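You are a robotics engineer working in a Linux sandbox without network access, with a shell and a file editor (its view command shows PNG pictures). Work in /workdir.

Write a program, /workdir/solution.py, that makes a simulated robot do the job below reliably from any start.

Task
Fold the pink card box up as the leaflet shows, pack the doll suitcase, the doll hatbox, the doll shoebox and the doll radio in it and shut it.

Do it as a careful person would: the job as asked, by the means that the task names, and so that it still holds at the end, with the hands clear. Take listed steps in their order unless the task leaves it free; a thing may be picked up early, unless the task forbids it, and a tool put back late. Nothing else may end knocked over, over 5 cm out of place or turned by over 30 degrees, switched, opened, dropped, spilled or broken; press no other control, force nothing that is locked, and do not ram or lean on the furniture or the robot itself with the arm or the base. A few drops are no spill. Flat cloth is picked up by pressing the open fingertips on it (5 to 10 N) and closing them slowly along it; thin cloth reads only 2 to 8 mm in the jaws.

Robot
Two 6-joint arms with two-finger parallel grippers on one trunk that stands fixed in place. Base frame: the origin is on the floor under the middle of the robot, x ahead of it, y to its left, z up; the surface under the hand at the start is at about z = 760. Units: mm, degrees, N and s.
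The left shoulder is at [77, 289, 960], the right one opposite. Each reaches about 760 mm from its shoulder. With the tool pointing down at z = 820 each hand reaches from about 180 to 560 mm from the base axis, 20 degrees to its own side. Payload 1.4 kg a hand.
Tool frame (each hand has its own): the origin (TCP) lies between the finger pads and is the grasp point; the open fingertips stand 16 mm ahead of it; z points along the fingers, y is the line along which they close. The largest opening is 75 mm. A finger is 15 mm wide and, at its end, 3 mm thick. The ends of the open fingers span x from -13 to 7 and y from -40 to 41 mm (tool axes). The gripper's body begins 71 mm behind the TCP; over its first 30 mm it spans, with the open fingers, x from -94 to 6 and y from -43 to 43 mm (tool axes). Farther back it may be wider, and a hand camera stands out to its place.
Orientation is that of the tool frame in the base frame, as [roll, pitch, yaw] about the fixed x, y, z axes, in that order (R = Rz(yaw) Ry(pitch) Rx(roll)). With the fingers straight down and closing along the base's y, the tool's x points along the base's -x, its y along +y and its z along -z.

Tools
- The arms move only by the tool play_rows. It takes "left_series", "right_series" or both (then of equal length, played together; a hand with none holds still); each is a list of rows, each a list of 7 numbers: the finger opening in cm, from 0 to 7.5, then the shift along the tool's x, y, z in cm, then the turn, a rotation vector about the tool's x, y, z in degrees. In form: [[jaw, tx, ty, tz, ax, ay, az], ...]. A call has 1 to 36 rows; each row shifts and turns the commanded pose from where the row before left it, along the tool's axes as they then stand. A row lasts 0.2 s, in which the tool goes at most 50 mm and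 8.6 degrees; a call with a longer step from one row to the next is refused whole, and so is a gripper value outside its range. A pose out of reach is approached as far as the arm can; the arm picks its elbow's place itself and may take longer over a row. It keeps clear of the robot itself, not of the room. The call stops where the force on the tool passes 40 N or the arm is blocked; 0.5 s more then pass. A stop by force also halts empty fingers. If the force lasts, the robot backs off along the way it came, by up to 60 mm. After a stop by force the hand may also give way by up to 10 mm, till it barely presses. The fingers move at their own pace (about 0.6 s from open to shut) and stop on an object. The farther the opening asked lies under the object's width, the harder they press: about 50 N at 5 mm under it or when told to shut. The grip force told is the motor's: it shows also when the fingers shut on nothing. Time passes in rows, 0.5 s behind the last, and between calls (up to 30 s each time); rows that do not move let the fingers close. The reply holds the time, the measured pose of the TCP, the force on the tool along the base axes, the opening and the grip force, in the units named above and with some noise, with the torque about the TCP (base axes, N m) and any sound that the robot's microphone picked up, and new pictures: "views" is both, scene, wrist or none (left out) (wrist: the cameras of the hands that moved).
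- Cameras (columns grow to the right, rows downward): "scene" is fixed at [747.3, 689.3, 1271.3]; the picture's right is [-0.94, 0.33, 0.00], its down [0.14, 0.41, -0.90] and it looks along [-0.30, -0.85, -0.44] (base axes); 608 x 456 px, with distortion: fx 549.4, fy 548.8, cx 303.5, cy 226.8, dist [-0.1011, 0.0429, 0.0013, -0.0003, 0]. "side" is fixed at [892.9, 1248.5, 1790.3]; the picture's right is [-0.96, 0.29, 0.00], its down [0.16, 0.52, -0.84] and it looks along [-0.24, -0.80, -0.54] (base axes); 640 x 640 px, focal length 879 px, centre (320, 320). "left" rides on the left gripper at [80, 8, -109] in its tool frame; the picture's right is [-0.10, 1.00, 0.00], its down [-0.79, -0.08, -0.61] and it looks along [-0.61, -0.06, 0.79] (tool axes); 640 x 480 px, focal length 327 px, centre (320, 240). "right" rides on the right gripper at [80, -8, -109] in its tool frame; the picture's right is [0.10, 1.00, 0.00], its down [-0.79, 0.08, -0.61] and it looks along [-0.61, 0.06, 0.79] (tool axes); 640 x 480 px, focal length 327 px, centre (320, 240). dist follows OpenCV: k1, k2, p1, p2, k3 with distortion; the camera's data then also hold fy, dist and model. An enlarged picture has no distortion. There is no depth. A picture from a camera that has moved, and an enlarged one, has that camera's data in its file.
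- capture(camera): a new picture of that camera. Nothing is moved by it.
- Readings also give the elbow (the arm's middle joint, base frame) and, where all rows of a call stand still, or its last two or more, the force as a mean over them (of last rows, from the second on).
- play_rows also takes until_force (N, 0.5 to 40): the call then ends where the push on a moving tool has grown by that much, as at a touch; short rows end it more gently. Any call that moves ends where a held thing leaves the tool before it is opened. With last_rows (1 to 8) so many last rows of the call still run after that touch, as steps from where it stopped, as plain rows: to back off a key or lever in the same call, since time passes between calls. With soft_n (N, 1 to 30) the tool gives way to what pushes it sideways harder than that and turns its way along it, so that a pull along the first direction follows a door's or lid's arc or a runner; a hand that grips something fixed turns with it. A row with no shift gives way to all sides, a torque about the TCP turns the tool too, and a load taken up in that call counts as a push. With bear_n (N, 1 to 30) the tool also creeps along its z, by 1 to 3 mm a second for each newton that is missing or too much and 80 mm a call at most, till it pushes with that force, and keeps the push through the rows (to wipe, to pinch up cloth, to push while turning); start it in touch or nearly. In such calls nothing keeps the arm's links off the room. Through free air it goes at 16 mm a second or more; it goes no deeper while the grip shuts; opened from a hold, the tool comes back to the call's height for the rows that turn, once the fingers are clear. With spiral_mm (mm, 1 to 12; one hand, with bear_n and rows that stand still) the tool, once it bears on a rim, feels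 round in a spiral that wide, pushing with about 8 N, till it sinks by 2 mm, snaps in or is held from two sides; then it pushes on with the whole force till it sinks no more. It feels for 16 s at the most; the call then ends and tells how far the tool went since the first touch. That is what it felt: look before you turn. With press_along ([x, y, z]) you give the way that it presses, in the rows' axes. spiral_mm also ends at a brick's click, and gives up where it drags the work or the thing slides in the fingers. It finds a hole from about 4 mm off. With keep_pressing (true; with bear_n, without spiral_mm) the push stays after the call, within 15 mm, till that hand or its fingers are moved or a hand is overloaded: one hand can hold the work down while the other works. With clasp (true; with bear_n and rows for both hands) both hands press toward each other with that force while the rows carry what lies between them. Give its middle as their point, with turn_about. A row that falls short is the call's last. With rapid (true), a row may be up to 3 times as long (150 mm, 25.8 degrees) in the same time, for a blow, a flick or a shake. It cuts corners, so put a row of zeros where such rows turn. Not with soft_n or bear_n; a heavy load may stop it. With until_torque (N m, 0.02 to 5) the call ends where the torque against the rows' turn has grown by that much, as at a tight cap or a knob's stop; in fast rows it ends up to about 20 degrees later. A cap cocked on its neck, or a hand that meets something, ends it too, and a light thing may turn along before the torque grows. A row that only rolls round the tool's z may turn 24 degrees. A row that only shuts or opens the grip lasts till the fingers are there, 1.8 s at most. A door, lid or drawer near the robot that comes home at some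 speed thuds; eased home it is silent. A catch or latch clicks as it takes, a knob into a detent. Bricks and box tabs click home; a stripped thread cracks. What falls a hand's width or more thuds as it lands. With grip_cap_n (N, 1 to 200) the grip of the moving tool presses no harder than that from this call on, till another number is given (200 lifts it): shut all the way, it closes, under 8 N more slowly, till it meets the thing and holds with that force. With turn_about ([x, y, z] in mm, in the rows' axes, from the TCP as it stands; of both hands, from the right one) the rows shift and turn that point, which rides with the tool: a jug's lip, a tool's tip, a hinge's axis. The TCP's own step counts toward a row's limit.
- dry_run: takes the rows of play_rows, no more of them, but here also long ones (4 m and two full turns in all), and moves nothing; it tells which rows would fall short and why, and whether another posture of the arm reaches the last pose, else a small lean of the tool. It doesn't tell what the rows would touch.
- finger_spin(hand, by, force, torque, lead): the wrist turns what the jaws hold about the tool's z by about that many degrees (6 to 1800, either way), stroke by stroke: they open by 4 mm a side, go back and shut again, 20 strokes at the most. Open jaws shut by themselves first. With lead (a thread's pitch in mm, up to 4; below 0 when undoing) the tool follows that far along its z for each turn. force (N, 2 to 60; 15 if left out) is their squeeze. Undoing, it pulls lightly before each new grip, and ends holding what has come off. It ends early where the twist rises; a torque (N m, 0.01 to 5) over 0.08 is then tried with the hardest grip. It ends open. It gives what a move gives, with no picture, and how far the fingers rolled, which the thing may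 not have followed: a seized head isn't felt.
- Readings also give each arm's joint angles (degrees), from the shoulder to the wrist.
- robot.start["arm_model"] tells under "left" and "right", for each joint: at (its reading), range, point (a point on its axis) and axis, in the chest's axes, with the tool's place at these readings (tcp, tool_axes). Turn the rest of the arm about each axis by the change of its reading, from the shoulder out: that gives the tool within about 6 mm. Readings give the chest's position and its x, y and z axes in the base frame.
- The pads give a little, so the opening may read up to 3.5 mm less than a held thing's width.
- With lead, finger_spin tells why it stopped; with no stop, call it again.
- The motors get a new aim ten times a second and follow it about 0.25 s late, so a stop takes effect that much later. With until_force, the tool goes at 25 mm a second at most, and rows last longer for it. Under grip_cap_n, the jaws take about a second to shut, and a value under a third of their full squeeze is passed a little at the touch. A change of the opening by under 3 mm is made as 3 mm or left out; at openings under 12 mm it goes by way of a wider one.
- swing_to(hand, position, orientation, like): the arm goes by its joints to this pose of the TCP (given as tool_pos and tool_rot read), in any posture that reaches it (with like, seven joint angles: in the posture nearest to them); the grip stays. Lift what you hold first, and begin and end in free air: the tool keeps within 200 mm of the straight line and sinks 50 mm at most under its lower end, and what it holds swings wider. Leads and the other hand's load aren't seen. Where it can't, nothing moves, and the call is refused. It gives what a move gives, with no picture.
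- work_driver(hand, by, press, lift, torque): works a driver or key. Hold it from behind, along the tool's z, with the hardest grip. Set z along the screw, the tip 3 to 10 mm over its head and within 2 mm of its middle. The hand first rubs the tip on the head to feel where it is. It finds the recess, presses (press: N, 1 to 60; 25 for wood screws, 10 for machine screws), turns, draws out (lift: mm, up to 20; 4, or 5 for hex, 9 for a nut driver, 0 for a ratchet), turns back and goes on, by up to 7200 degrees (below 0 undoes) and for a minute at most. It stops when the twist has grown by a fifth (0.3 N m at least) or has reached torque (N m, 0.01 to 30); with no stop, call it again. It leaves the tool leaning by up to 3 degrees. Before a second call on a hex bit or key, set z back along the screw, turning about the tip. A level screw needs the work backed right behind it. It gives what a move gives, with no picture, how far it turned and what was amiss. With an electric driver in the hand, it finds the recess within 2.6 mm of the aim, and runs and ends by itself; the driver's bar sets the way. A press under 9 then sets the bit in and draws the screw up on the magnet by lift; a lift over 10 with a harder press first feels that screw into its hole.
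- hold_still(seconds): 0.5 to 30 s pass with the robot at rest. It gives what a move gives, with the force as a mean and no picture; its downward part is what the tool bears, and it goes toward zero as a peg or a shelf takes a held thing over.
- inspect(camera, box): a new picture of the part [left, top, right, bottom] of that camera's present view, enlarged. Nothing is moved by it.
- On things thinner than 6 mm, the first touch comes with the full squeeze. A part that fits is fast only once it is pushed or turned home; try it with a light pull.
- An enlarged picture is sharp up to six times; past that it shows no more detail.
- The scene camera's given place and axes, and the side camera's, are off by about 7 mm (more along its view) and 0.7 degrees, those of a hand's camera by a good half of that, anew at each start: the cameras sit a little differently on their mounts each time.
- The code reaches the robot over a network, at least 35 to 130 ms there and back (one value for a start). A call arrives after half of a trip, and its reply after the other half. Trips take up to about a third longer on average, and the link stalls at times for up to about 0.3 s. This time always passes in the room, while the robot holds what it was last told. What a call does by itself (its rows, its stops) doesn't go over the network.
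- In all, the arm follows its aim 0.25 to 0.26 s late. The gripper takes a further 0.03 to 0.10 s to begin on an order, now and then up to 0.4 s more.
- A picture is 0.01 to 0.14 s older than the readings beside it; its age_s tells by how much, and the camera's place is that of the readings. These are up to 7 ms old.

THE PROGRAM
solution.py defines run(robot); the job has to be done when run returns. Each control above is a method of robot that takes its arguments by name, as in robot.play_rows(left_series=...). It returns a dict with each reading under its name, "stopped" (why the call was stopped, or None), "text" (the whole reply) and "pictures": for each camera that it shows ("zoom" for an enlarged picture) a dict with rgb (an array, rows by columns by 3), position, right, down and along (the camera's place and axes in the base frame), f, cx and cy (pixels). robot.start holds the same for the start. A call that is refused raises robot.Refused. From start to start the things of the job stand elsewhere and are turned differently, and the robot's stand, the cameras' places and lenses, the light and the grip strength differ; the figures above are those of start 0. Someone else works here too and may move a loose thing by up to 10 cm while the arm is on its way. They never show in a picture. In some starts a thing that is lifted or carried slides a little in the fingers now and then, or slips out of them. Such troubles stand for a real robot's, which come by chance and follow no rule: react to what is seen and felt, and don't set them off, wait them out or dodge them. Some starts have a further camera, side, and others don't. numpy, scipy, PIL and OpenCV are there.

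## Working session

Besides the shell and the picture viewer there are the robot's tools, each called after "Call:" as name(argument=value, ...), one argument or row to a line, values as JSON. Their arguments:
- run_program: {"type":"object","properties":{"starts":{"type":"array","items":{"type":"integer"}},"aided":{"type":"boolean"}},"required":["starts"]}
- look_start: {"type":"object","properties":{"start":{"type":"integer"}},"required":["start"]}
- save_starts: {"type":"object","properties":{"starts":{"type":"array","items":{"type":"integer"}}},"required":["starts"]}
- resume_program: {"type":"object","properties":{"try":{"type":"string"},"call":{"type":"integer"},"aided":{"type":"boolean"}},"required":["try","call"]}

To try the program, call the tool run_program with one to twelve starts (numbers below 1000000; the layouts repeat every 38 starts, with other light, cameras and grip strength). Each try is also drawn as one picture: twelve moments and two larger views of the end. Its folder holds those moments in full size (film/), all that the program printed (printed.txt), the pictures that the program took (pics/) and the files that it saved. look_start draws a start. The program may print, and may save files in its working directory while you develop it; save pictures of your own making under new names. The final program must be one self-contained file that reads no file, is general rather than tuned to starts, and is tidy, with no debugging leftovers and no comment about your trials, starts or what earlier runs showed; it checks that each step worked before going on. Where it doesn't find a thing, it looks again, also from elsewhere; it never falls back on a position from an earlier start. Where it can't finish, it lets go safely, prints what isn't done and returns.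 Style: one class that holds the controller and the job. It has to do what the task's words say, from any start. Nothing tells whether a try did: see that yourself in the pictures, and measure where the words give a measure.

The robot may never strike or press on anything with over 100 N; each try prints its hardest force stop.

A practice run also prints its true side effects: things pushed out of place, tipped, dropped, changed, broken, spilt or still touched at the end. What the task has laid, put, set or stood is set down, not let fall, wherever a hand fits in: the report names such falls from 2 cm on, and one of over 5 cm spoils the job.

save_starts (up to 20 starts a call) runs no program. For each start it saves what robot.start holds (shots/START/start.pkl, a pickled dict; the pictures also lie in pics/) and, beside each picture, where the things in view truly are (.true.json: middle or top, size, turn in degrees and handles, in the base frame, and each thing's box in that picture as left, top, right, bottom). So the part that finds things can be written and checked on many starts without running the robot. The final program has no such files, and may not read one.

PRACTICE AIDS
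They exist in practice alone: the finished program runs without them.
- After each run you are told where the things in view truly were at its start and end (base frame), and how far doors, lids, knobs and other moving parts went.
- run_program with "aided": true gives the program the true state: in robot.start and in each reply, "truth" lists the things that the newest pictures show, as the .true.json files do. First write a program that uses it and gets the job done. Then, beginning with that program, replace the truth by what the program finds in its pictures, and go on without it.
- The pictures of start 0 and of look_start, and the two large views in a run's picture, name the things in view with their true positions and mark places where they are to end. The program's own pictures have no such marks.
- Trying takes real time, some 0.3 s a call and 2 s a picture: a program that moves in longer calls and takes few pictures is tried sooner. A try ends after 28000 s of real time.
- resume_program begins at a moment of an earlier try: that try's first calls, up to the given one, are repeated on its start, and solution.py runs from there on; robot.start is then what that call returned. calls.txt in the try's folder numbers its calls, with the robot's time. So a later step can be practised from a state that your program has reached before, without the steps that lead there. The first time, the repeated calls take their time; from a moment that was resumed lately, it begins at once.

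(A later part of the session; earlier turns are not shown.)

```bash
cd /workdir/src && sed -n 341,680p c_job.py
```

```text
        pushed near its foot, or the side would tip in and the ear's corner catch on the floor."""
        (sx, sy), wall, start = np.sign(PANELS[name][3][0]), PANELS[name][0], min(self.angle(name), 70)
        propped = max(self.angle(ear + name[-1]) for ear in ('ear', 'rear') if ear != name[:-1]) > 70
        angles = np.r_[start, start, [a for a in (-20, 5, 30, 55, 80, 105, 130, 155, 180) if a > start + 5]]
        heights = np.interp(angles, [80, 130], [28 if propped else 18, 33])
        spots = np.c_[sx * (96.5 + heights), sy * np.interp(angles, [55, 130], [112, 104]), np.r_[12, 12, 0 * angles[3:], -6]]
        shapes = [self.shape(**{name: a, wall: np.interp(a, [30, 105], [88, 92])}) for a in angles]
        axes, side, merit = self.upright(-sx * X, (0, 0), 45, 2000)
        twist = self.random.uniform(-1, 1, (len(axes), 3)) * [20, 25, 50] * self.random.random((len(axes), 1))
        axes = turn(twist[:, None] * np.interp(angles, [30, 105], [1, 0])[:, None]) @ axes[:, None]
        tips, contacts = self.touching(name, spots, shapes, axes, side)
        high, far = (abs(contacts[..., :2]) - [96.5, 68.3]).T
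        tipping = (high / np.maximum(far, 1))[(angles > 0) & (angles < 100)].mean(0)
        merit = .6 * merit - (4 if propped else 20) * tipping - .02 * np.linalg.norm(twist, axis=1)
        jaws = np.clip(98 - sx * tips[..., 0] + np.interp(angles, [30, 55, 80, 180], [-50, -20, 12, -4]), 0, 75)
        places = tips - apply(axes, finger_tip(side[:, None], jaws))
        places[:, 0] += (68 - heights[0]) * Z
        forces = 2 * np.c_[-sx * cos(angles), -sy * sin(angles), 0 * angles] * (angles < 170)[:, None]
        return SimpleNamespace(places=places, axes=axes, openings=jaws, jaws=np.median(jaws, 0), shapes=shapes, merit=merit,
                               touch=(wall,), skip=(name,), forces=forces, name=name, propped=propped,
                               region=np.add(((-70, -75), (70, 75)), (0, 25 * sy)).tolist(), press=-20 * Z)

    def fold_ear(self, moves, _):
        """Folds an ear so far that it springs back to square."""
        hand, move = self.arrange(moves)
        self.follow(hand, move.places[1], move.axes[1], move.openings[1], step=9)
        self.follow(hand, move.places[2:], move.axes[2:], move.openings[2:], move.forces[2:], step=6)
        place = move.places[-1] * [0, 1, 1] + np.sign(move.places[-1, 0]) * (89 if move.propped else 96) * X
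        self.follow(hand, [place, place + 36 * Z], jaws=12, step=6)
        self.look(**{move.name: 90})

    def steer(self, hand, move, keys):
        """Follows some of a move's poses one by one, and learns how much of its forces the card really takes."""
        forces, share = move.forces, 1
        for k in keys:
            self.follow(hand, move.places[k], move.axes[k], move.jaws[k], share * forces[k], step=5)
            (place, axes), (goal, goal_axes) = self.tool(hand), self.tool(hand, self.goal[hand])
            aside, aside_axes = self.tool(hand, self.goal[hand] + self.push(hand, self.goal[hand], forces[k]))
            ahead, given = (forces[k] @ (p + a @ TIP - goal - goal_axes @ TIP) for p, a in ((place, axes), (aside, aside_axes)))
            share = np.clip(share - .8 * ahead / given, .5, 1.7)
            self.trace('share', share)

    def roll_move(self):
        """A move in which one fingertip stands the front wall up and rolls its top and the inner wall over the
        ears, while the other finger comes down outside the front wall. A wall that has been rolled before is
        stood up by the outer finger. A key holds the inner fingertip's y and z, the opening, the lean, three creases
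        and the force along y and z."""
        axes, side, merit = self.upright(-Y, (-3, 3), 25)
        keys, bends = [], (self.angle('top'), self.angle('inner'))
        curl, steep = sum(bends), np.interp(sum(bends), [55, 100], [40, 20])
        slope = np.array([cos(steep), sin(steep)])
        for a in np.linspace(min(self.angle('front') + .5 * curl * (curl < 30), 50), 88, 6):
            force = np.interp(a, [15, 45], [5.5, 2]), np.interp(a, [15, 45, 88], [1.5, .6, 0])
            if curl < 30:
                keys.append((-75.5 - 101.4 * cos(a), max(101.4 * sin(a) - np.interp(a, [40, 88], [13, 22]), 2), 0, 12, a, 0, 0, *force))
            elif curl < 55:
                keys.append((*self.on_panel('inner', -152, 2, front=a)[1:], 0, 12, a, *bends, *force))
            else:
                keys.append((*75 * slope + [-73 - 52 * cos(a), 48 * sin(a) - 5], 75, steep, a, *bends, 4, 0))
        for least, room, lean in ((25, -20, 14), (45, 0, 16), (65, 15, 18), (85, 18, 20), (105, 12, 20), (118, 2, 14)):
            a = np.clip(curl, least, 118)
            top = min(a - 12, 90)
            _, y, z = self.on_panel('inner', -154.4, 2 * (a < 90), front=90, top=top, inner=a - top)
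            keys.append((y, z, max(y + 73 + room, 0) / cos(lean), lean, 90, top, a - top, 5 * max(cos(a), 0), -np.interp(a, [85, 118], [5.5, 8]) * sin(a)))
            if curl >= 55 and least < 80:
                keys[-1] = (*52 * slope + [-73, 44], 52, steep, 90, *bends, 4, 0)
        y, z, *rest = keys[0]
        keys = np.array([(y - 14, z + 35 + 15 * (curl > 30), *rest), (y - 14, z, *rest), *keys, (-39, 22, 34, 4, 90, 90, 48, 2, -8),
                         (-39, 5, 34, 0, 90, 90, 56, 2, -7), (-39, 75, 34, 0, 90, 90, 90, 0, 0)])
        axes = about(X, keys[:, 3]) @ axes[:, None]
        tips = foremost(axes[:, -1], -Z)[:, None] - np.multiply.outer(np.outer(side, keys[:, 2] / 2), Y)
        shift = self.random.uniform(-45, 45, len(axes))
        places = np.c_[0 * keys[:, 0], keys[:, :2]] + np.outer(shift, X)[:, None] - apply(axes, tips)
        return SimpleNamespace(places=places, axes=axes, jaws=keys[:, 2], merit=1.5 * merit - .05 * abs(shift), touch=('table',),
                               shapes=[self.shape(front=a, top=b, inner=c) for a, b, c in keys[:, 4:7]], skip=('front', 'top', 'inner'),
                               forces=np.c_[0 * keys[:, 0], keys[:, 7:]], seat=places[:, -1] - [0, 11.5, 75], loads={12: -8 * Z, -2: -25 * Z},
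                               region=((-70, 25 if curl >= 55 else 5), (70, 60)), press=-22 * Z)

    def roll_front(self, moves, _):
        """Rolls the front wall over the ears and seats its tabs."""
        hand, move = self.arrange(moves)
        if hasattr(move, 'forces'):
            self.follow(hand, move.places[1], move.axes[1], step=7)
            self.follow(hand, move.places[2:8], move.axes[2:8], move.jaws[2:8], move.forces[2:8], step=6)
            self.x[CREASES] = self.angles(front=85)
            self.update(self.snapshots(), ['front'], [])
            if self.angle('front') < 55:
                raise Trouble("the front wall didn't come up")
            self.steer(hand, move, range(8, 13))
            self.follow(hand, move.places[13:16], move.axes[13:16], move.jaws[13:16], move.forces[13:16])
        self.seat_tabs(hand, move.seat)

    def seat_tabs(self, hand, seat):
        """Pinches the inner wall against the front wall and draws it down with a light grip, until its tabs click.
        At the seat the fingertips would stand on the table between the two."""
        for height in (14, 8, 18, 12):
            self.follow(hand, seat + [0, 8, height])
            self.trace('pinch', self.clamp(hand, 0))
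            if self.opening(hand) < 11.3:
                break
            self.clamp(hand, self.opening(hand) + 18)
        for grip in (12, 12, 15, 10):
            if self.clicks > 1 or not 6 < self.clamp(hand, 0) < 13:
                break
            self.clamp(hand, 0, grip)
            with suppress(Stopped):
                self.follow(hand, [self.stay(hand)] * 3, forces=np.outer([-8, -16, -25], Z))
            self.follow(hand, self.stay(hand))
            if self.clicks < 2:
                self.clamp(hand, 15)
                self.lead(hand, [seat + 20 * Z], [0 * Z], TIP)
        self.clamp(hand, self.opening(hand) + 19)
        self.follow(hand, seat + [[0, 2, 16], [0, 0, 70]], step=6)
        self.look(**dict(front=90, top=81, inner=99, earL=90, earR=90, sideL=91, sideR=91) if self.clicks > 1 else dict(front=55, top=55, inner=62))

    def tab_move(self):
        """A move in which the fingers come down on both sides of the rolled front wall."""
        axes, _, merit = self.upright(-Y, (-3, 3), 30)
        shift = self.random.uniform(-40, 40, len(axes))
        seats = np.outer(shift, X) - 67.5 * Y - apply(axes, foremost(axes, -Z))
        return SimpleNamespace(places=seats[:, None] + [[0, 8, 80], [0, 8, 6]], axes=axes[:, None], jaws=[36, 36], shapes=[self.shape()] * 2,
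                               seat=seats, loads={1: -23 * Z}, merit=merit - .05 * abs(shift), touch=('base',), skip=('front', 'top', 'inner', 'earL', 'earR'))

    @staticmethod
    def prods(axes, direction, least, best):
        """Those of some tool axes in which the shut fingers' tip goes ahead in a level direction, with the tip, the lean
        of the fingers' leading face and a merit."""
        balls, tips = hand_balls(0), foremost(axes, unit(direction - .5 * Z))
        above = (balls[(balls[:, 3] == 0) & (balls[:, 2] < -10), :3] - tips[:, None]) @ np.swapaxes(axes, 1, 2)
        lean = atan2(-above @ direction, above[..., 2]).min(1)
        good = (lean > least) & (above[..., 2].min(1) > 0)
        return axes[good], tips[good], lean[good], -.08 * abs(lean[good] - best) - .06 * acos(-axes[good, 2, 2])

    def back_moves(self, top=88):
        """Moves that lift the lid by a wing, in line with the back wall."""
        backs, lids = np.linspace(self.angle('back'), top, 7)[1:], [self.angle('lid') / 2 + 3] + [6] * 5
        shapes = [self.shape(back=a, lid=b) for a, b in zip(backs, lids)]
        return [self.grip(name, shapes, 50, pivot=True, region=MIDDLE, press=-16 * Z) for name in ('wingL', 'wingR')]

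    def break_back(self, moves, _):
        """Lifts the lid and lets it come back, so that it stays ajar."""
        hand, move = self.arrange(moves)
        self.take(hand, move, 12)
        self.follow(hand, move.places[2:], move.axes[2:], forces=[1.7 * turns[NUMBER['lid']][:, 2] for turns, _ in move.shapes[2:]], step=7)
        self.follow(hand, move.places[-2:3:-1], move.axes[-2:3:-1], step=8)
        self.let_go(hand)
        self.look(back=28, lid=2)

    def on_panel(self, name, y, gap=0., **creases):
        """A point over the middle of a panel's outer face, after changes of the creases."""
        turns, shifts = self.shape(**creases)
        return turns[NUMBER[name]] @ [0, y, -gap] + shifts[NUMBER[name]]

    def lid_move(self):
        """A move in which the shut fingertips go under the lid's end and lead it over. Then they open and stand on it.
        The rear one presses the box down at the lid's crease, and the hand turns about that to shut the lid."""
        slopes, backs, rest = np.array([AJAR, AJAR, 82, 95]), np.linspace(self.angle('back'), 88, 5), self.angle('lid')
        axes = about(X, AJAR - 90) @ about(Z, self.random.uniform(-40, 40, 2500)) @ self.upright(Y, (0, 0), 40, 2500)[0]
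        axes, tips, lean, merit = self.prods(axes, -Y, 4, 20)
        back, lid, inward = np.array([(backs[0], rest, 22)] * 3 + [(a, max(rest, 10), 24) for a in backs[1:]] +
                                     [(90, max(rest, b), c) for b, c in ((27, 32), (40, 45), (52, 58))], float).T
        total = back + lid
        along, normal = np.c_[0 * back, cos(total), sin(total)], np.c_[0 * back, -sin(total), cos(total)]
        corner = 71.5 * Y + 1.5 * Z + 48 * np.c_[0 * back, cos(back), sin(back)] + 135.5 * along - 3.5 * normal
        corner[:2] += [(16 + 40 * max(cos(total[0] + self.angle('flap')), 0)) * Y + 15 * Z, 14 * Y]
        slope, shift = np.minimum(lean[:, None], 90 - total), self.random.uniform(-25, 25, len(axes))
        places = corner - inward[:, None] * np.stack([0 * slope, sin(slope), cos(slope)], -1) - apply(axes, tips)[:, None]
        forces = (normal + np.outer(np.clip(total - 110, 0, 15) / -30, [1, 1, 1]) * along) * (TORQUE / (135 - inward))[:, None]
        sole, stride = foremost(axes, -about(X, AJAR - 90) @ Z), np.outer(38 * np.sign(axes[:, 1, 1]), Y)
        turned = about(X, slopes - AJAR) @ axes[:, None]
        spots = np.array([self.on_panel('lid', 128, gap, back=89, lid=a) for a, gap in zip(slopes, (5, 0, 0, 0))])
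        stances = spots + (2 * apply(axes, stride) * X)[:, None] - apply(turned, (sole + stride)[:, None])
        return SimpleNamespace(places=np.concatenate([places, stances], 1) + np.outer(shift, X)[:, None], tip=tips, heel=sole + stride, toe=sole - stride,
                               axes=np.concatenate([axes[:, None].repeat(len(back), 1), turned], 1), jaws=np.r_[0 * back, [74] * 4],
                               shapes=[self.shape(back=a, lid=b) for a, b in zip([*back, 89, 89, 89, 89], [*lid, AJAR - 4, *slopes[1:]])],
                               merit=merit - .04 * abs(shift), touch=('lid', 'flap', 'back'), skip=(), region=RIM, press=3 * Y - 16 * Z,
                               forces=forces, release=len(back) + 2, loads={-2: -20 * Z}, sequel=self.tuck_move())

    def tuck_move(self):
        """A move in which the upright fingers' face carries the flap's edge over the front wall."""
        axes, tips, lean, merit = (part[:2500] for part in self.prods(self.leans(58, 20000), Y, 2, 9))
        rest = min(self.angle('flap'), 75)
        flaps = np.r_[rest, rest, np.linspace(rest, 114, 5)]
        shapes = [self.shape(back=89, lid=AJAR, flap=a) for a in flaps]
        edges = np.array([self.on_panel('flap', 293.5, back=89, lid=AJAR, flap=a) for a in flaps])
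        edges[:2] += [-26 * Y + 15 * Z, -12 * Y]
        shift = self.random.uniform(-40, 40, len(axes))
        places = edges + (np.outer(shift, X) + 13 * (np.outer(np.tan(np.radians(lean)), Y) - Z) - apply(axes, tips))[:, None]
        turns, bending = np.array([turns[NUMBER['flap']] for turns, _ in shapes]), TORQUE / 40 * np.sqrt((flaps - rest) / (114 - rest))
        forces = bending[:, None] * turns[:, :, 2] - (2 + bending * np.interp(flaps, [55, 75, 90, 114], [1, .6, .2, -.2]))[:, None] * turns[:, :, 1]
        return SimpleNamespace(places=places, axes=axes[:, None], tip=tips, jaws=0 * flaps, shapes=shapes, forces=forces, lean=lean,
                               merit=merit - .03 * abs(shift) - .5 * np.maximum(lean - 16, 0), touch=('top', 'inner', 'lid'), skip=('flap',))

    def stand(self, hand, move, key, force, offset):
        """Takes the hand that stands on the lid to one of its poses, and gives the lid's angle that the hand shows."""
        self.follow(hand, move.places[key] + offset, move.axes[key], forces=force, tip=.7 * move.heel + .3 * move.toe, step=5)
        _, y, z = self.point(hand, move.toe) - self.point(hand, move.heel)
        self.trace('stand', round(atan2(-y, z)), self.point(hand, move.heel), self.point(hand, move.toe))
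        return atan2(-y, z)

    def tuck_flap(self, hand, move, offset):
        """While a hand stands on the lid, the other bends the flap in and keeps it so until it has gone down behind the
        front wall. Tells whether it has."""
        other, tuck = self.arrange([self.tuck_move()], busy=hand)
        self.update(self.snapshots(), [], [])
        lag = self.lead(other, tuck.places[1:2], [0 * Z], tuck.tip) * [0, 0, 1]
        for k in range(2, len(tuck.places)):
            self.follow(other, tuck.places[k] + lag, forces=tuck.forces[k], tip=tuck.tip)
            if k == 3:
                self.stand(hand, move, -3, -4.5 * Y - 14 * Z, offset)
        lag = self.lead(other, tuck.places[-1:], tuck.forces[-1:], tuck.tip, offset=lag)
        self.follow(other, tuck.places[-1] + lag, forces=tuck.forces[-1] + 2 * Z, tip=tuck.tip)
        self.stand(hand, move, -2, -4.5 * Y - 20 * Z, offset)
        place = self.stay(other)
        lift = max(66 - self.point(other, tuck.tip)[2], 5) * (Z - sin(tuck.lean) * Y) - 4 * Y
        self.lead(other, [place + lift], [2 * Z], tuck.tip)
        self.follow(other, [self.stay(other) - 20 * Y + 5 * Z, place + 40 * Z - 55 * Y], tip=tuck.tip, step=7)
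        self.x[CREASES] = self.angles(lid=self.stand(hand, move, -2, -1 * Y - 12 * Z, offset), flap=80)
        pictures = self.snapshots()
        for _ in range(2):
            if self.update(pictures, ['flap'], [])[1]:
                pictures += self.vantage(['flap'], pictures)
            else:
                break
        return self.angle('flap') > 80

    def shut_lid(self, moves, _):
        """One hand brings the lid over and stands on it. The other, which held the box until then, tucks the flap in.
        Behind the front wall, the flap springs against it and holds the lid."""
        hand, move = self.arrange(moves)
        self.follow(hand, move.places[1], move.axes[1], tip=move.tip, step=8)
        self.follow(hand, move.places[2:-4], forces=move.forces[2:], tip=move.tip, step=6)
        self.follow(hand, move.places[-4], jaws=74, forces=move.forces[-1], tip=move.toe, step=5)
        self.x[CREASES] = self.angles(back=89, lid=AJAR - 4)
        if (move.places[-4] - self.tool(hand)[0]) @ unit(move.forces[-1]) > 22:
            self.follow(hand, move.places[-5::-1], jaws=0, tip=move.tip, step=6)
            raise Trouble("the lid doesn't go between the walls")
        self.update(self.snapshots(), [], ['lid'])
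        offset = self.lead(hand, [move.places[-4]], [about(X, AJAR - 90) @ Z * -2.5], move.toe)
        self.x[CREASES] = self.angles(back=89, lid=self.stand(hand, move, -3, -2 * Y - 9 * Z, offset))
        hold, self.hold = self.hold, None
        self.follow(hold.hand, hold.places[1] + [0 * Z, 8 * Z - 4 * Y, 25 * Z - 50 * Y], tip=hold.tip, step=7)
        for _ in range(4):
            self.update(self.snapshots(), [], ['lid', 'flap'])
            if self.tuck_flap(hand, move, offset):
                self.stand(hand, move, -1, -15 * Z, offset)
                break
            self.x[CREASES] = self.angles(lid=self.stand(hand, move, -3, -2 * Y - 9 * Z, offset), flap=58)
        self.follow(hand, self.stay(hand) + [0 * Z, 50 * Z], step=6)
        self.look(back=88, lid=93)
        self.bring({hand: (PARK, 75) for hand in SIDE})
        self.look(back=88, lid=93)

    # ------------------------------------------------------------ packing

    def item_frame(self, name):
        """An item's axes and the middle of its foot, in the box frame."""
        (axes, origin), pose = self.box_frame(), self.items[name]
        return about(Z, pose[2] - self.x[2]), (np.r_[pose[:2], TABLE + pose[3]] - origin) @ axes

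    def put(self, name, foot, yaw):
        """Takes it that an item stands at a pose of the box frame."""
        self.items[name] = np.r_[in_room(self.x[None, BOX], foot[None])[0, 0, :2], yaw + self.x[2], foot[2]]

    def packed(self, name):
        axes, foot = self.item_frame(name)
        points = (item_outline(name) @ axes.T + foot)[:, :2]
        return abs(np.clip(points, *STOWAGE) - points).max() < 5

    def picks(self, name, count=4000):
        """Moves in which a hand takes an item from where it lies. Their grips are tool poses in the item's frame."""
        (axes, foot), size, moves = self.item_frame(name), ITEMS[name][0], []
        for yaw, width in ((0, size[1]), (90, size[0])):
            yaws = self.random.uniform(0, 360, count) if name == 'hatbox' else yaw + self.random.choice([0., 180.], count)
            pitches, rolls = self.random.uniform(-45, 45, count), self.random.uniform(-11, 11, count) * self.random.random(count)
            tools = about(Z, yaws) @ about(Y, pitches) @ about(X, rolls) @ DOWN
            heights = 3.5 + abs(sin(rolls)) * (width / 2 + 12) - apply(tools, foremost(tools, -Z))[:, 2]
            grips = apply(tools, [1, 0, -9]) * [1, 1, 0] + np.outer(heights, Z)
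            moves.append(SimpleNamespace(
                places=np.stack([grips + 35 * (Z - tools[..., 2]), grips], 1) @ axes.T + foot, axes=(axes @ tools)[:, None],
                jaws=[min(width + 30, 75)] * 2, shapes=[self.shape()] * 2, touch=(), skip=(name, 'low things'), grip=grips, tool=tools,
                merit=-.08 * abs(pitches) - .2 * abs(rolls) - max(width - 50, 0) / 3, width=width))
        return moves

    def lays(self, name, feet, yaws, merit, touch, count=1500):
        """Moves that set an item down at one of some poses of the box frame, in a grip that can take it up."""
        moves = []
        for pick, hand in product(self.picks(name), SIDE):
            numbers, _, merits = self.options(hand, pick, 60)
            if len(numbers) > 2 and len(feet):
                which, pose = self.random.integers(len(numbers), size=count), self.random.integers(len(feet), size=count)
                grips, tools, turns = pick.grip[numbers[which]], pick.tool[numbers[which]], about(Z, yaws[pose])
                places = (apply(turns, grips) + feet[pose])[:, None] + [68 * Z, 0 * Z]
                moves.append(varied(pick, places=places, axes=(turns @ tools)[:, None], jaws=[pick.width + 12] * 2, hands=[hand],
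                                    merit=merits[which] + merit[pose], grip=grips, tool=tools, foot=feet[pose], yaw=yaws[pose],
                                    wide=pick.jaws[0], item=name, touch=touch))
        return moves

    def rake_moves(self, name):
        """Moves in which the shut fingers press on an item and draw it toward the near part of the place where the items lay."""
        pose, (axes, origin), tools = self.items[name], self.box_frame(), self.leans(66, 30000)
        way = np.r_[self.home + 35 * unit(arm_foot(min(SIDE, key=lambda hand: -SIDE[hand] * pose[1]))[:2] - self.home) - pose[:2], 0]
        way *= min(1, 60 / np.linalg.norm(way))
        swept, tips = item_points(name, pose) + np.multiply.outer([.5, 1], way)[:, None], foremost(tools, -Z)
        if np.linalg.norm(way) < 15 or min(self.item_gap(other, swept).min() for other in self.items if other != name) < 2:
            return []
        top = self.item_frame(name)[1] + ITEMS[name][0][2] * Z
        places = top + np.outer([0, 0, 1, 1], way @ axes) + np.outer([30, 0, 0, 30], Z) - apply(tools, tips)[:, None]
        return [SimpleNamespace(places=places, axes=tools[:, None], tip=tips, jaws=[0] * 4, shapes=[self.shape()] * 4, touch=(), skip=(name,),
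                                merit=-.1 * acos(-tools[:, 2, 2]), item=name, way=way, anywhere=True)]

    def rake(self, moves):
        """Draws an item nearer."""
        hand, move = self.arrange(moves)
        name, pose = move.item, self.items[move.item]
        self.spot(name, hand)
        places = move.places + np.r_[self.items[name][:2] - pose[:2], 0] @ self.box_frame()[0]
        if np.linalg.norm(places[0] - move.places[0]) > 15:
            raise Moved(f'the {name} has moved')
        places[1:3] += self.lead(hand, [places[1] + 9 * Z], [0 * Z], move.tip) * [1, 1, .5]
        self.follow(hand, places[[1, 1, 2]], forces=np.outer([0, 1, 2], unit(places[2] - places[1])) - np.outer([2, 5, 5], Z), tip=move.tip)
        self.follow(hand, [self.stay(hand), places[3]], tip=move.tip, step=6)
        self.items[name] = self.items[name] + np.r_[move.way / 2, 0]
        self.spot(name, hand)

    def pack_moves(self, name, count=6000):
        """Moves that set an item down in a free corner of the box or, failing that, on one that is packed."""
        packed = [other for other in self.items if other != name and self.packed(other)]
        feet = np.c_[self.random.uniform(*STOWAGE + [[15], [-15]], (count, 2)), np.full(count, 3.5)]
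        for k, other in enumerate(packed):
            feet[k:60:len(packed)] = self.item_frame(other)[1] + (ITEMS[other][0][2] + 1) * Z
        yaws = 90 * self.random.integers(4, size=count) + self.random.normal(0, 12 if name != 'hatbox' else 45, count)
        points, stacked = item_outline(name) @ about(Z, -yaws) + feet[:, None], feet[:, 2] > 10
        walls = np.minimum(points[..., :2] - STOWAGE[0], STOWAGE[1] - points[..., :2]).min(1)
        others = np.min([self.item_gap(other, in_room(self.x[None, BOX], points)[0]).min(1) for other in self.items if other != name], 0)
        good = (walls.min(1) > 0) & (others > np.where(stacked, 0, 5)) & (feet[:, 2] < 28)
        merit = .3 * np.minimum(others, 14) - (.4 - .1 * len(packed)) * abs(walls - 5).sum(1) - 14 * stacked
        return self.lays(name, feet[good], yaws[good], merit[good], packed) or self.rake_moves(name)

    def spot(self, name, hand):
```

```bash
cd /workdir/src && sed -n '681,$p' c_job.py
```

```text
        """Looks for an item near where it should be, and then everywhere."""
        picture = self.shoot(hand)
        self.study(picture)
        views = [self.view(picture)]
        if not any(self.fit_item(name, views, self.items[name], reach) for reach in (45, 130)):
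            self.seek(name)
            raise Moved(f'the {name} was not in its place')

    def seek(self, name):
        pictures = []
        for count in (2, 4, 6):
            pictures += self.survey(count)
            if self.find_items([name], pictures):
                return
        raise GivenUp(f"the {name} isn't to be seen")

    def carry(self, moves):
        """Takes an item up and sets it down elsewhere."""
        hand, move, q, _ = self.choose(moves)
        name, pose = move.item, self.items[move.item]

        def pick():
            axes, foot = self.item_frame(name)
            return np.array([move.grip + 35 * (Z - move.tool[:, 2]), move.grip]) @ axes.T + foot, axes @ move.tool

        def holding():
            return abs(self.opening(hand) - move.width) < 9

        def set_down(places, axes):
            self.follow(hand, places, axes, step=6)
            self.clamp(hand, move.jaws[1])
            self.follow(hand, places[0], step=8)

        self.unpin()
        places, axes = pick()
        self.bring({hand: (self.joints(hand, places[0], axes)[0], move.wide), OTHER[hand]: (PARK, 75)})
        for _ in range(2):
            self.spot(name, hand)
            if (abs(self.items[name] - pose)[:3] > [20, 20, 15]).any():
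                raise Moved(f'the {name} has moved')
            places, axes = pick()
            self.follow(hand, places[0], axes, step=6)
        offset = self.lead(hand, [.35 * places[0] + .65 * places[1]], [0 * Z], TIP)
        self.lead(hand, places[1:], [0 * Z], TIP, offset=offset)
        if self.tool(hand)[0][2] < places[1, 2] + 6:
            self.clamp(hand, 0, 14)
        if not holding():
            self.clamp(hand, min(self.opening(hand) + 8, 75))
            self.follow(hand, places[0], step=8)
            self.spot(name, hand)
            raise Trouble(f'the fingers missed the {name}')
        try:
            self.follow(hand, [places[1] + 20 * Z, places[0]], step=7)
            self.bring({hand: (q[0], 0)}, margin=20)
            self.confirm()
            set_down(move.places, move.axes)
        except Trouble:
            if holding():
                places, axes = pick()
                self.bring({hand: (self.joints(hand, places[0], axes)[0], 0)}, margin=20)
                set_down(places, axes)
            else:
                self.fallen.add(name)
                self.withdraw()
                self.seek(name)
            raise
        self.fallen.discard(name)
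        self.put(name, move.foot, move.yaw)
        self.spot(name, hand)

    # ------------------------------------------------------------ making room

    def wall_grips(self, shapes):
        """Moves in which a hand takes the box by a wall that stands, and goes with it through these shapes."""
        return [self.grip(name, shapes, 65) for name in ('sideL', 'sideR', 'front') if self.angle(name) > 70]

    def within_reach(self, poses, moves, count=90):
        """For each hand and pose of the box, roughly how many variants of these moves it can do."""
        found = {hand: np.zeros(len(poses)) for hand in SIDE}
        for move in moves:
            keep, axes = self.random.permutation(len(move.merit))[:8 * count], np.broadcast_to(move.axes, move.places.shape + (3,))
            keys = np.unique(np.linspace(1, len(move.jaws) - 1, 4).round().astype(int))
            for k in keys:
                balls = hand_balls(round(move.jaws[k]))
                centres = move.places[keep, k, None] + balls[:, :3] @ np.swapaxes(axes[keep, k], 1, 2)
                gaps = self.card_gaps(centres, balls[:, 3] + LOOSE[:len(balls)], move.shapes[k], move.skip)
                keep = keep[np.min([gap + 4.5 * (name in move.touch) for name, gap in gaps.items()], 0) > 1.5]
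            places, axes = move.places[keep[:count]], axes[keep[:count]]
            for hand in getattr(move, 'hands', SIDE):
                pose, number = np.indices((len(poses), len(places))).reshape(2, -1)
                for k in keys:
                    turns = about(Z, poses[:, 2])[pose]
                    place, tool = apply(turns, places[number, k]) + np.c_[poses[pose, :2], 0 * pose + TABLE], turns @ axes[number, k]
                    good = inverse(hand, place, tool)[1] > 9
                    for *centre, radius in BULK:
                        good[good] = self.field[cells(place[good] + tool[good] @ centre)] > radius
                    pose, number = pose[good], number[good]
                found[hand] += np.bincount(pose, np.exp(.25 * move.merit[keep[number]]), len(poses))
        return found

    def chances(self, poses, moves):
        """For each pose of the box, a rough chance that the arms can do one of these moves."""
        def chance(*moves, count=90):
            return {hand: found / (found + 1.5) for hand, found in self.within_reach(poses, moves, count).items()}

        def with_help(move):
            helps = [chance(*self.holds(move), count=50)] + [chance(move.sequel) for _ in range(hasattr(move, 'sequel'))]
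            both = [able * np.prod([other[OTHER[hand]] for other in helps], 0) for hand, able in chance(move).items()]
            return np.max(both, 0) * self.card_clear(poses, move)

        if not moves or hasattr(moves[0], 'anywhere'):
            return np.ones(len(poses))
        return np.max([with_help(move) for move in moves] if hasattr(moves[0], 'region') else list(chance(*moves).values()), 0)

    def tilt(self):
        """With its front wall up, the box is slid on its front edge, so that the lid clears low things."""
        return 7 * (self.angle('front') > 70)

    def ways(self, stride):
        """A lattice of poses of the box, with so many mm between them, and what it costs to slide it to each."""
        points, lifted = card_points(self.shape()), card_points(tilted(self.shape(), self.tilt()))
        middle = (points.max(0) + points.min(0)) / 2 * [1, 1, 0]
        steps = np.stack(np.meshgrid(*[np.arange(-16, 17) * stride] * 2, np.arange(0, 360, stride / 1.8), indexing='ij'), -1)
        poses = (self.x[BOX] + steps).reshape(-1, 3)
        poses[:, :2] += (about(Z, self.x[2]) @ middle - about(Z, poses[:, 2]) @ middle)[:, :2]
        origin = np.ravel_multi_index((16, 16, 0), steps.shape[:3])
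        room, near = np.full(len(poses), -1.), np.arange(len(poses))
        hits = (self.room_gaps(in_room(self.x[None, BOX], lifted)) == 0).sum()
        for every in (23, 5, 1):
            near = near[(self.field[cells(in_room(poses[near], lifted[::every]))] == 0).sum(1) <= hits]
        gaps = self.room_gaps(in_room(poses[near], lifted))
        near, gaps = near[(gaps == 0).sum(1) <= hits], gaps[(gaps == 0).sum(1) <= hits]
        feet = in_room(poses[near], np.c_[PANELS['base'][3] * .8, np.zeros(4)])
        room[near] = np.minimum(gaps.min(1) - (gaps == 0).sum(1), self.table[cells(feet[..., :2])].min(1))
        grips = sum(self.within_reach(poses[near], self.wall_grips([]), 40).values())
        toll = np.full(len(poses), np.inf)
        toll[near] = (np.maximum(22 - room[near], 0) / 5) ** 3 + 12 / (grips + .01)
        toll, cost = toll.reshape(steps.shape[:3]), np.full(steps.shape[:3], np.inf)
        cost.flat[origin], strides = 0, np.linalg.norm(np.indices((3, 3, 3)) - 1, axis=0)
        for _ in range(45):
            cost = np.minimum(cost, ndimage.grey_erosion(cost, structure=-strides, mode='wrap') + toll)
        return poses, cost

    def make_room(self, groups):
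        """Slides the box to a pose in which a step of the first group can be done, and as many later steps as may be."""
        self.unpin()
        for stride in (18., 9., 12.):
            poses, cost = self.ways(stride)
            node = self.best_place(groups, poses, cost)
            if node is not None:
                return self.slide(poses[self.way_back(cost, node)])
        raise Trouble('the box has no place where the arms reach it')

    def best_place(self, groups, poses, cost):
        """The pose of a lattice in which the most steps can be done in a row, if there is one."""
        near = np.nonzero((cost.ravel() < 900) & (cost.ravel() > 0))[0]
        points = in_room(poses[near], card_points(self.shape()))
        room = np.minimum(self.room_gaps(points).min(1), self.table[cells(points[..., :2])].min(1) + 15)
        merit, chance, job = np.minimum(room, 30) / 15 - cost.flat[near] / 60, np.minimum(room / 8, 1), self.supposing()
        for group in groups:
            keep = np.argsort(-merit - 6 * chance)[:1200]
            near, merit, chance = near[keep], merit[keep], chance[keep]
            if chance.max(initial=0) < .05:
                break
            for rank, row in enumerate(-np.sort([-job.chances(poses[near], step.moves(job)) for step in group], 0)):
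                chance = chance * row
                merit = merit + chance + (np.log(chance + 1e-9) if group is groups[0] and rank == 0 else 0)
            job = job.supposing(**{name: angle for step in group for name, angle in step.after.items()})
        best = 0, None
        for _ in range(min(10, len(near))):
            node = near[merit.argmax()]
            best = max(best, (self.supposing(poses[node]).steps_in_reach(groups), node), key=lambda pair: pair[0])
            if best[0] >= min(sum(map(len, groups)), (chance > .3).sum() * 99 + len(groups[0])):
                break
            merit -= 3 * np.exp(-(((poses[near] - poses[node]) / [40, 40, 15]) ** 2).sum(1))
        return best[1]

    def steps_in_reach(self, groups):
        """How many steps can be done in a row where the box stands."""
        job, count = self, 0
        for group in groups:
            able = [job.can(step) for step in group]
            count += sum(able)
            if not all(able):
                break
            job = job.supposing(**{name: angle for step in group for name, angle in step.after.items()})
        return count

    def can(self, step):
        try:
            return bool(self.choose(step.moves(self)))
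        except OutOfReach:
            return False

    @staticmethod
    def way_back(cost, node):
        """The lattice's poses on the cheapest way to one of them."""
        way, moves = [node], np.indices((3, 3, 3)).reshape(3, -1) - 1
        while cost.flat[way[0]] > 0:
            around = np.ravel_multi_index(np.array(np.unravel_index(way[0], cost.shape))[:, None] + moves, cost.shape, mode='wrap')
            way.insert(0, around[np.where(around == way[0], np.inf, cost.flat[around] + np.linalg.norm(moves, axis=0)).argmin()])
        return way[1:]

    def shift_box(self, pose):
        """Takes it that the box has come to a pose, with the items in it."""
        frames = {name: self.item_frame(name) for name in self.items if self.packed(name)}
        self.x[BOX] = pose
        for name, (axes, foot) in frames.items():
            self.put(name, foot, atan2(axes[1, 0], axes[0, 0]))

    def slide(self, poses):
        """Slides the box through poses on the table, as far as one grip goes at a time."""
        while len(poses):
            (axes, origin), frames = self.box_frame(), self.shape()
            steps = [(np.eye(3), 0 * Z)] + [(axes.T @ new, (place - origin) @ axes) for new, place in map(self.box_frame, poses)]

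            def grips(count):
                shapes = [(step, tilted(frames, self.tilt())) for step in steps[:count + 1]] + [(steps[count], frames)]
                return self.wall_grips([(swing @ turns, shifts @ swing.T + shift) for (swing, shift), (turns, shifts) in shapes])

            reached = [np.cumprod(self.joints(hand, move.places[:500], move.axes[:500])[1] > 9, 1).sum(1) - 3
                       for move in grips(len(poses)) for hand in SIDE]
            for count in range(np.clip(np.sort(np.ravel(reached))[-15], 1, len(poses)), 0, -1):
                try:
                    hand, move = self.arrange(grips(count))
                    break
                except OutOfReach:
                    continue
            else:
                raise Trouble('no hand can slide the box on')
            self.take(hand, move)
            self.follow(hand, move.places[2:], move.axes[2:], step=8)
            self.shift_box(poses[count - 1])
            poses = poses[count:]
            self.let_go(hand)
            self.doubt(BOX, [8, 8, 3])
            self.look()

    # ------------------------------------------------------------ the job

    def steps(self):
        """The job, in groups of steps. The steps of a group may be taken in any order, unless one needs another."""
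        def task(name, done, moves, action, needs=None, **after):
            return SimpleNamespace(name=name, done=done, moves=moves, action=action, needs=needs, after=after, tries=0, passed=False)

        def fold(name, least, rest, moves, action, title='', **more):
            def done():
                step.passed = self.angle(name) >= (.75 * least if step.passed else least)
                return step.passed

            step = task(name + title, done, lambda job: moves(job, step.tries), action, name + ' ajar' if not title else None, **{name: rest}, **more)
            return step

        def ajar(name):
            return fold(name, 4.5, 10, lambda job, tries: job.ajar_moves(name, tries), self.set_ajar, ' ajar')

        def pack(name):
            return task(name, lambda: self.packed(name) and name not in self.fallen, lambda job: job.pack_moves(name),
                        lambda moves, _: (self.rake if moves and hasattr(moves[0], 'way') else self.carry)(moves))

        sides = [fold(name, 76, 90, lambda job, _, name=name: [job.edge_stroke(name, 176, 32)], self.fold_flat) for name in ('sideL', 'sideR')]
        ears = [fold(name, 78, 90, lambda job, _, name=name: [job.ear_move(name)], self.fold_ear) for name in ('rearL', 'rearR', 'earL', 'earR')]
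        roll = task('front wall', lambda: self.clicks > 1 and self.angle('front') > 75, lambda job: [job.tab_move() if job.angle('front') > 80 else job.roll_move()],
                    self.roll_front, 'front ajar', front=90, top=81, inner=99)
        wings = [fold(name, 86, 95, lambda job, _, name=name: [job.edge_stroke(name, 176, 15, 8)], self.fold_flat) for name in ('wingL', 'wingR')]
        flap = fold('flap', 42, 55, lambda job, tries: [job.edge_stroke('flap', 108 + 8 * tries)], self.fold_flat)
        back = task('back wall', lambda: self.angle('back') > (12 if self.angle('lid') < 42 else 80), lambda job: job.back_moves(),
                    self.break_back, back=28, lid=2)
        lid = task('lid', lambda: self.angle('back') + self.angle('lid') > 173, lambda job: [job.lid_move()], self.shut_lid, back=90, lid=90)
        return [sides + [ajar('sideL'), ajar('sideR')], ears, [ajar('front'), roll],
                wings + [flap, ajar('wingL'), ajar('wingR'), ajar('flap')], [back], [pack(name) for name in ITEMS], [lid]]

    def advance(self, groups):
        """Takes a step of the first group, or moves the box so that one can be taken."""
        for step in 3 * sorted(groups[0], key=lambda step: step.tries):
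            if step.tries == 5:
                raise GivenUp(f'the {step.name} did not come right')
            with suppress(OutOfReach):
                self.trace('STEP', step.name)
                self.unsure = list(step.after)
                step.action(step.moves(self), step.tries)
                step.tries += 1
                if step.done():
                    self.failed = {hand: [] for hand in SIDE}
                return
        self.unsure = []
        self.make_room(groups)

    def withdraw(self):
        """Lets go and lifts the hands off the work."""
        hold, self.hold = self.hold, None
        for hand in sorted(SIDE, key=lambda hand: bool(hold) and hand == hold.hand):
            if self.tool(hand)[0][2] < 90 or self.clearance(hand, self.reading(hand), self.opening(hand), skip=('arm',)) < 3:
                with suppress(Stopped):
                    self.follow(hand, self.stay(hand))
                    place, axes = self.tool(hand)
                    if self.opening(hand) > 2:
                        self.clamp(hand, min(self.opening(hand) + 18, 75))
                    self.follow(hand, [place + 12 * (Z - axes[:, 2]), place + 60 * Z - 25 * axes[:, 2]], step=7)

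    def work(self):
        """Takes the steps until all are done. One that has come undone is taken again."""
        def to_do():
            left = [[step for step in group if not step.done()] for group in groups]
            names = [step.name for group in left for step in group]
            return [part for group in left for later in (False, True) if (part := [step for step in group if (step.needs in names) == later])]

        groups, troubles, upset = [], 0, False
        try:
            self.look_around()
            groups = self.steps()
            for _ in range(90):
                try:
                    if upset:
                        self.withdraw()
                        self.look(**{name: self.angle(name) for name in self.unsure})
                        upset = False
                    if not to_do():
                        break
                    self.advance(to_do())
                except Trouble as trouble:
                    print(trouble)
                    troubles, upset = troubles + (.3 if isinstance(trouble, Moved) else 1), True
                    if troubles > 10:
                        raise GivenUp('too much goes wrong') from trouble
        except (GivenUp, Trouble) as trouble:
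            print(trouble)
            self.withdraw()
        with suppress(Trouble):
            self.unpin()
            self.bring({hand: (PARK, 75) for hand in SIDE})
        left = [step.name for group in to_do() for step in group] if groups else ['everything']
        print('not done: ' + ', '.join(left) if left else 'the box is folded, packed and shut')
```

```bash
cd /workdir/src && cat d_dev.py; cd ../dev; cat sh.sh; cat mem.py; cat st.sh; cat ed.py
```

```text
import pickle, time, os, inspect, traceback
np.set_printoptions(precision=1, suppress=True, linewidth=220)
TRUE = {'front': 'front wall', 'top': 'wall top', 'inner': 'inner wall', 'back': 'back wall', 'lid': 'lid', 'flap': 'lid flap',
        'sideR': 'right side', 'sideL': 'left side', 'earR': 'right front ear', 'earL': 'left front ear',
        'rearR': 'right back ear', 'rearL': 'left back ear', 'wingR': 'right lid wing', 'wingL': 'left lid wing'}
T0 = time.time()


def slim(p):
    return {k: (cv2.imencode('.png', v)[1] if k == 'rgb' else v) for k, v in p.items() if k != 'image'}


class Spy:
    def __init__(self, robot, job):
        self.robot, self.job, self.start, self.Refused = robot, job, robot.start, robot.Refused

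    def __getattr__(self, name):
        def call(**k):
            r = getattr(self.robot, name)(**k); j = self.job
            j.calls += 1
            if name != 'dry_run': j.take_truth(r)
            if name == 'play_rows':
                ex = [l for l in r['text'].split('\n') if l and not l.startswith(('t:', 'left_', 'right_', 'chest', 'stops so far')) and 'joints allow' not in l]
                if ex: j.say('   !!', j.calls, [e[:130] for e in ex], loud=False)
            return r
        return call


class Dev(BoxJob):
    record, quiet = True, True

    def __init__(self, robot):
        self.tr, self.calls, self.looks, self.shown = {}, 0, 0, {}
        super().__init__(Spy(robot, self))
        self.take_truth(robot.start)

    def say(self, *a, loud=False):
        with open('log.txt', 'a') as f: print(*a, file=f)
        if loud or not self.quiet: print(*a)

    def trace(self, *a):
        self.say('     ', *a)

    def take_truth(self, reply):
        self.fresh = {t['name'].replace('pink card box', '').strip(): t for t in reply.get('truth', [])}
        self.tr.update(self.fresh)

    def ta(self):
        out = []
        for n, m in TRUE.items():
            if m in self.tr and abs(self.tr[m]['now'] - self.shown.get(n, 0)) > .9:
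                self.shown[n] = self.tr[m]['now']; out.append(f"{n}={self.shown[n]:.0f}")
        if '' in self.tr and abs(self.tb() - self.shown.get('box', 0)).max() > 1.5:
            self.shown['box'] = self.tb(); out.append(f'box {self.tb()}')
        return ' '.join(out)

    def tb(self):
        t = self.tr['']; return np.array([*t['centre'][:2], t['yaw']])

    def true_angles(self):
        return np.array([self.tr[TRUE[n]]['now'] if TRUE.get(n) in self.tr else self.angle(n) for n in NAMES])

    def status(self, hand, tag='', tip=(0, 0, 15)):
        p, R = self.tool(hand); g, G = self.tool(hand, self.goal[hand])
        F = self.box_frame()[0].T @ np.array(self.reply[hand + '_contact_force'])
        self.say(f'{self.calls:3d} {tag} tip', p + R @ tip, 'err', p + R @ tip - g - G @ tip, 'F', F, 'w', self.opening(hand), self.ta(), f"t={self.reply['t']:.0f}/{time.time() - T0:.0f}")

    def follow(self, hand, places, axes=None, jaws=None, forces=0., tip=(0, 0, 15), step=4):
        who = inspect.stack()[1].function
        try: super().follow(hand, places, axes, jaws, forces, tip, step)
        finally: self.status(hand, hand[0] + ' ' + who, tip)

    def choose(self, moves, busy=None):
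        t = time.time(); r = super().choose(moves, busy); h, m, q, hold = r
        if inspect.stack()[1].function != 'can':
            self.say('   chose', h, 'q', q[1], f'lean {acos(-m.axes[1][2, 2]):.0f}', 'at', m.places[1], 'hold', hold and (hold.places[1], round(acos(-hold.axes[1][2, 2]))), f'{time.time() - t:.0f}s')
        return r

    def update(self, pictures, names, others):
        self.looks += 1
        if self.record:
            pickle.dump(dict(x=self.x, P=self.P, names=names, others=others, items=self.items, clicks=self.clicks, bent=self.bent, pics=[slim(p) for p in pictures], true=self.true_angles(), tb=self.tb() if '' in self.tr else None, white=self.white,
                             who=[f.function for f in inspect.stack()[2:4]], calls=self.calls), open(f'look{self.looks:03d}.pkl', 'wb'))
        if not hasattr(self, 'tb0') and '' in self.tr: self.tb0 = self.x[BOX] - self.tb()
        quality, doubtful = super().update(pictures, names, others)
        wrong = [f'{n}:{a:.0f}/{b:.0f}' for n, a, b in zip(NAMES, self.angles(), self.true_angles()) if abs(a - b) > 4 or n in names]
        self.say(f'   look {self.looks} n{len(pictures)} q{100 * quality:.0f}', doubtful or '', 'off', (self.x[BOX] - self.tb() - self.tb0 + 180) % 360 - 180 if '' in self.tr else self.x[BOX], *wrong, self.ta())
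        return quality, doubtful

    def fit_item(self, name, views, pose, reach=45):
        ok = super().fit_item(name, views, pose, reach); t = self.tr.get('doll ' + name)
        if t and name in self.items and self.table is not None:
            self.say('   item', name, ok, self.items[name], 'off', self.items[name][:2] - t['centre'][:2], round((self.items[name][2] - t['yaw'] + 90) % 180 - 90), 'z', t['centre'][2], 'tilt', t.get('tilt'))
            if self.record and len(views) == 1: pickle.dump(dict(x=self.x, P=self.P, pics=[slim(views[0].picture)], white=self.white, name=name, pose=pose, t=t, items=self.items), open(f'spot{self.calls:03d}.pkl', 'wb'))
        return ok

    def settle(self, poses, pictures):
        if self.record:
            pickle.dump(dict(x=self.x, P=self.P, poses=poses, white=self.white, tb=self.tb() if '' in self.tr else None), open('survey.pkl', 'wb'))
            for k, p in enumerate(pictures): pickle.dump(slim(p), open(f'sv{k:02d}.pkl', 'wb'))
        ok = super().settle(poses, pictures)
        if '' in self.tr: self.say('   settled off', ok, (self.x[BOX] - self.tb() + 180) % 360 - 180)
        return ok

    def slide(self, poses):
        self.say('   slide from', self.x[BOX], 'to', poses[-1], 'in', len(poses)); super().slide(poses)

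    def advance(self, groups):
        self.save(f'at{self.calls:03d}.pkl')
        if self.reply['t'] > 2000: raise GivenUp('DEV TIME')
        self.say(f'ADVANCE call {self.calls}', [s.name for s in groups[0]])
        try: super().advance(groups)
        except Trouble as e: self.say('TROUBLE', e); raise

    def save(self, name):
        if not self.record: return
        keep = {k: getattr(self, k) for k in ('x', 'P', 'aim', 'goal', 'jaw', 'items', 'calls', 'tr', 'force', 'hold', 'tb0', 'white', 'clicks', 'looks', 'fallen', 'bent', 'home') if hasattr(self, k)}
        pickle.dump(keep, open(name, 'wb'))
        if not os.path.exists('room.pkl'):
            pickle.dump(dict(heights=np.float16(self.heights), table=np.float32(self.table), fixed={n: slim(p) | dict(rgb=np.zeros(p['rgb'].shape[:2] + (0,))) for n, p in self.fixed.items()}), open('room.pkl', 'wb'))

    def vantage(self, names, pictures):
        self.say('   vantage', names); return super().vantage(names, pictures)

    def load(self, folder, call):
        self.__dict__.update(pickle.load(open(f'{folder}/at{call:03d}.pkl', 'rb'))); self.__dict__.update(pickle.load(open(f'{folder}/room.pkl', 'rb')))
        self.field = distance_field(np.float32(self.heights)); self.take_truth(self.reply); self.look_around = lambda: None

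    def go(self):
        try: self.work()
        except Exception: print(traceback.format_exc()[-900:])
        print(f"t={self.reply['t']:.0f} real {time.time() - T0:.0f} cpu {time.process_time():.0f}")
#!/bin/bash
# sh.sh RUN START 'pattern' before after [nth]
f=$(ls -d /workdir/runs/$1_start$2)/log.txt; n=$(grep -n "$3" $f | sed -n "${6:-1}p" | cut -d: -f1)
sed -n "$((n-$4>0?n-$4:1)),$((n+$5))p" $f | grep -v "miss \|ADVANCE" | uniq | sed -e 's/  */ /g' -e 's/t=\([0-9]*\)\/[0-9]*$/t\1/' -e 's/\[ /[/g' -e 's/\.[0-9]\b//g' -e 's/\. / /g' -e 's/\.\]/]/g' -e 's/array//' | cut -c1-${W:-170}
from off import *
import tracemalloc,resource
c=real(sys.argv[1],int(sys.argv[2]),int(sys.argv[3])); g=c.steps()
left=[[s for s in G if not s.done()] for G in g]; left=[G for G in left if G]
tracemalloc.start()
def wrap(name):
    f=getattr(BoxJob,name)
    def w(*a,**k):
        tracemalloc.reset_peak(); t=time.time(); r=f(*a,**k); p=tracemalloc.get_traced_memory()[1]/1e6
        if p>peaks.get(name,0): peaks[name]=round(p)
        times[name]=times.get(name,0)+time.time()-t
        return r
    setattr(BoxJob,name,w)
peaks={};times={}
for n in ('ways','within_reach','options','apart','room_gaps'): wrap(n)
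print(len(card_points(c.shape())))
try: c.make_room(left)
except Trouble as e: print(e)
print(peaks,{k:round(v) for k,v in times.items()},resource.getrusage(0).ru_maxrss/1e3)
#!/bin/bash
# steps really taken, with sim time
for d in /workdir/runs/$1_start*; do echo -n "${d##*start}: "; awk '/STEP/{n=$2 substr($3,1,1); new=1} /slide from/{printf "SL%s ", $NF; new=0} /chose/&&new{printf "%s ", n; new=0} /item /&&new{printf "%s ", substr(n,1,4); new=0} /TROUBLE/{printf "!%s_%s_%s ", $3,$4,$5} match($0,/t=[0-9]+/){t=substr($0,RSTART+2,RLENGTH-2)+0; if(int(t/400)>k){k=int(t/400); printf "[%d] ", t}}' $d/log.txt | tr ' ' '\n' | uniq -c | awk '{printf "%s%s ", $2, ($1>1? "*" $1 : "")}'; echo; done
import re
def sub(f,a,b):
    f='/workdir/src/'+f; s=open(f).read(); assert s.count(a)==1,(f,a,s.count(a)); open(f,'w').write(s.replace(a,b))
def body(f,name,new):
    f='/workdir/src/'+f; s=open(f).read(); m=re.search(r'    def '+name+r'\(.*?(?=\n    (?:def |@|# ---)|\Z)',s,re.S); open(f,'w').write(s[:m.start()]+new.strip('\n')+'\n'+s[m.end():])
```

```bash
cd /workdir/dev; ls ../runs/079_start28 | head -20; ls ../runs/079_start28/film; sed -n 655,690p ../runs/079_start28/calls.txt | cut -c1-200
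```

```text
at170.pkl
at201.pkl
at227.pkl
at261.pkl
at296.pkl
at327.pkl
at341.pkl
at368.pkl
at401.pkl
at435.pkl
at498.pkl
at536.pkl
at570.pkl
at594.pkl
at627.pkl
at662.pkl
calls.txt
film
film.png
log.txt
00_0s.png
01_141s.png
02_277s.png
03_668s.png
04_1024s.png
05_1324s.png
06_1645s.png
07_2046s.png
08_2212s.png
09_2448s.png
10_2624s.png
11_2802s.png
655 957.7 s play_rows
656 957.9 s dry_run
657 958.7 s play_rows
658 959.0 s dry_run
659 963.4 s play_rows
660 963.5 s inspect
661 963.6 s inspect
662 963.7 s capture
663 968.3 s dry_run
664 971.1 s play_rows
665 971.4 s dry_run
666 977.6 s play_rows
667 977.8 s dry_run
668 983.4 s play_rows
669 983.5 s dry_run
670 986.9 s play_rows
671 987.1 s dry_run
672 991.9 s play_rows
673 992.0 s inspect
674 992.1 s inspect
675 992.3 s capture
676 992.4 s capture
677 994.7 s dry_run
678 995.5 s play_rows
679 995.6 s dry_run
680 998.9 s play_rows
681 999.0 s dry_run
682 999.8 s play_rows
683 1001.0 s play_rows
684 1001.1 s dry_run
685 1004.4 s play_rows
686 1004.5 s inspect
687 1004.6 s inspect
688 1004.8 s capture
689 1004.9 s capture
690 1007.7 s dry_run
```

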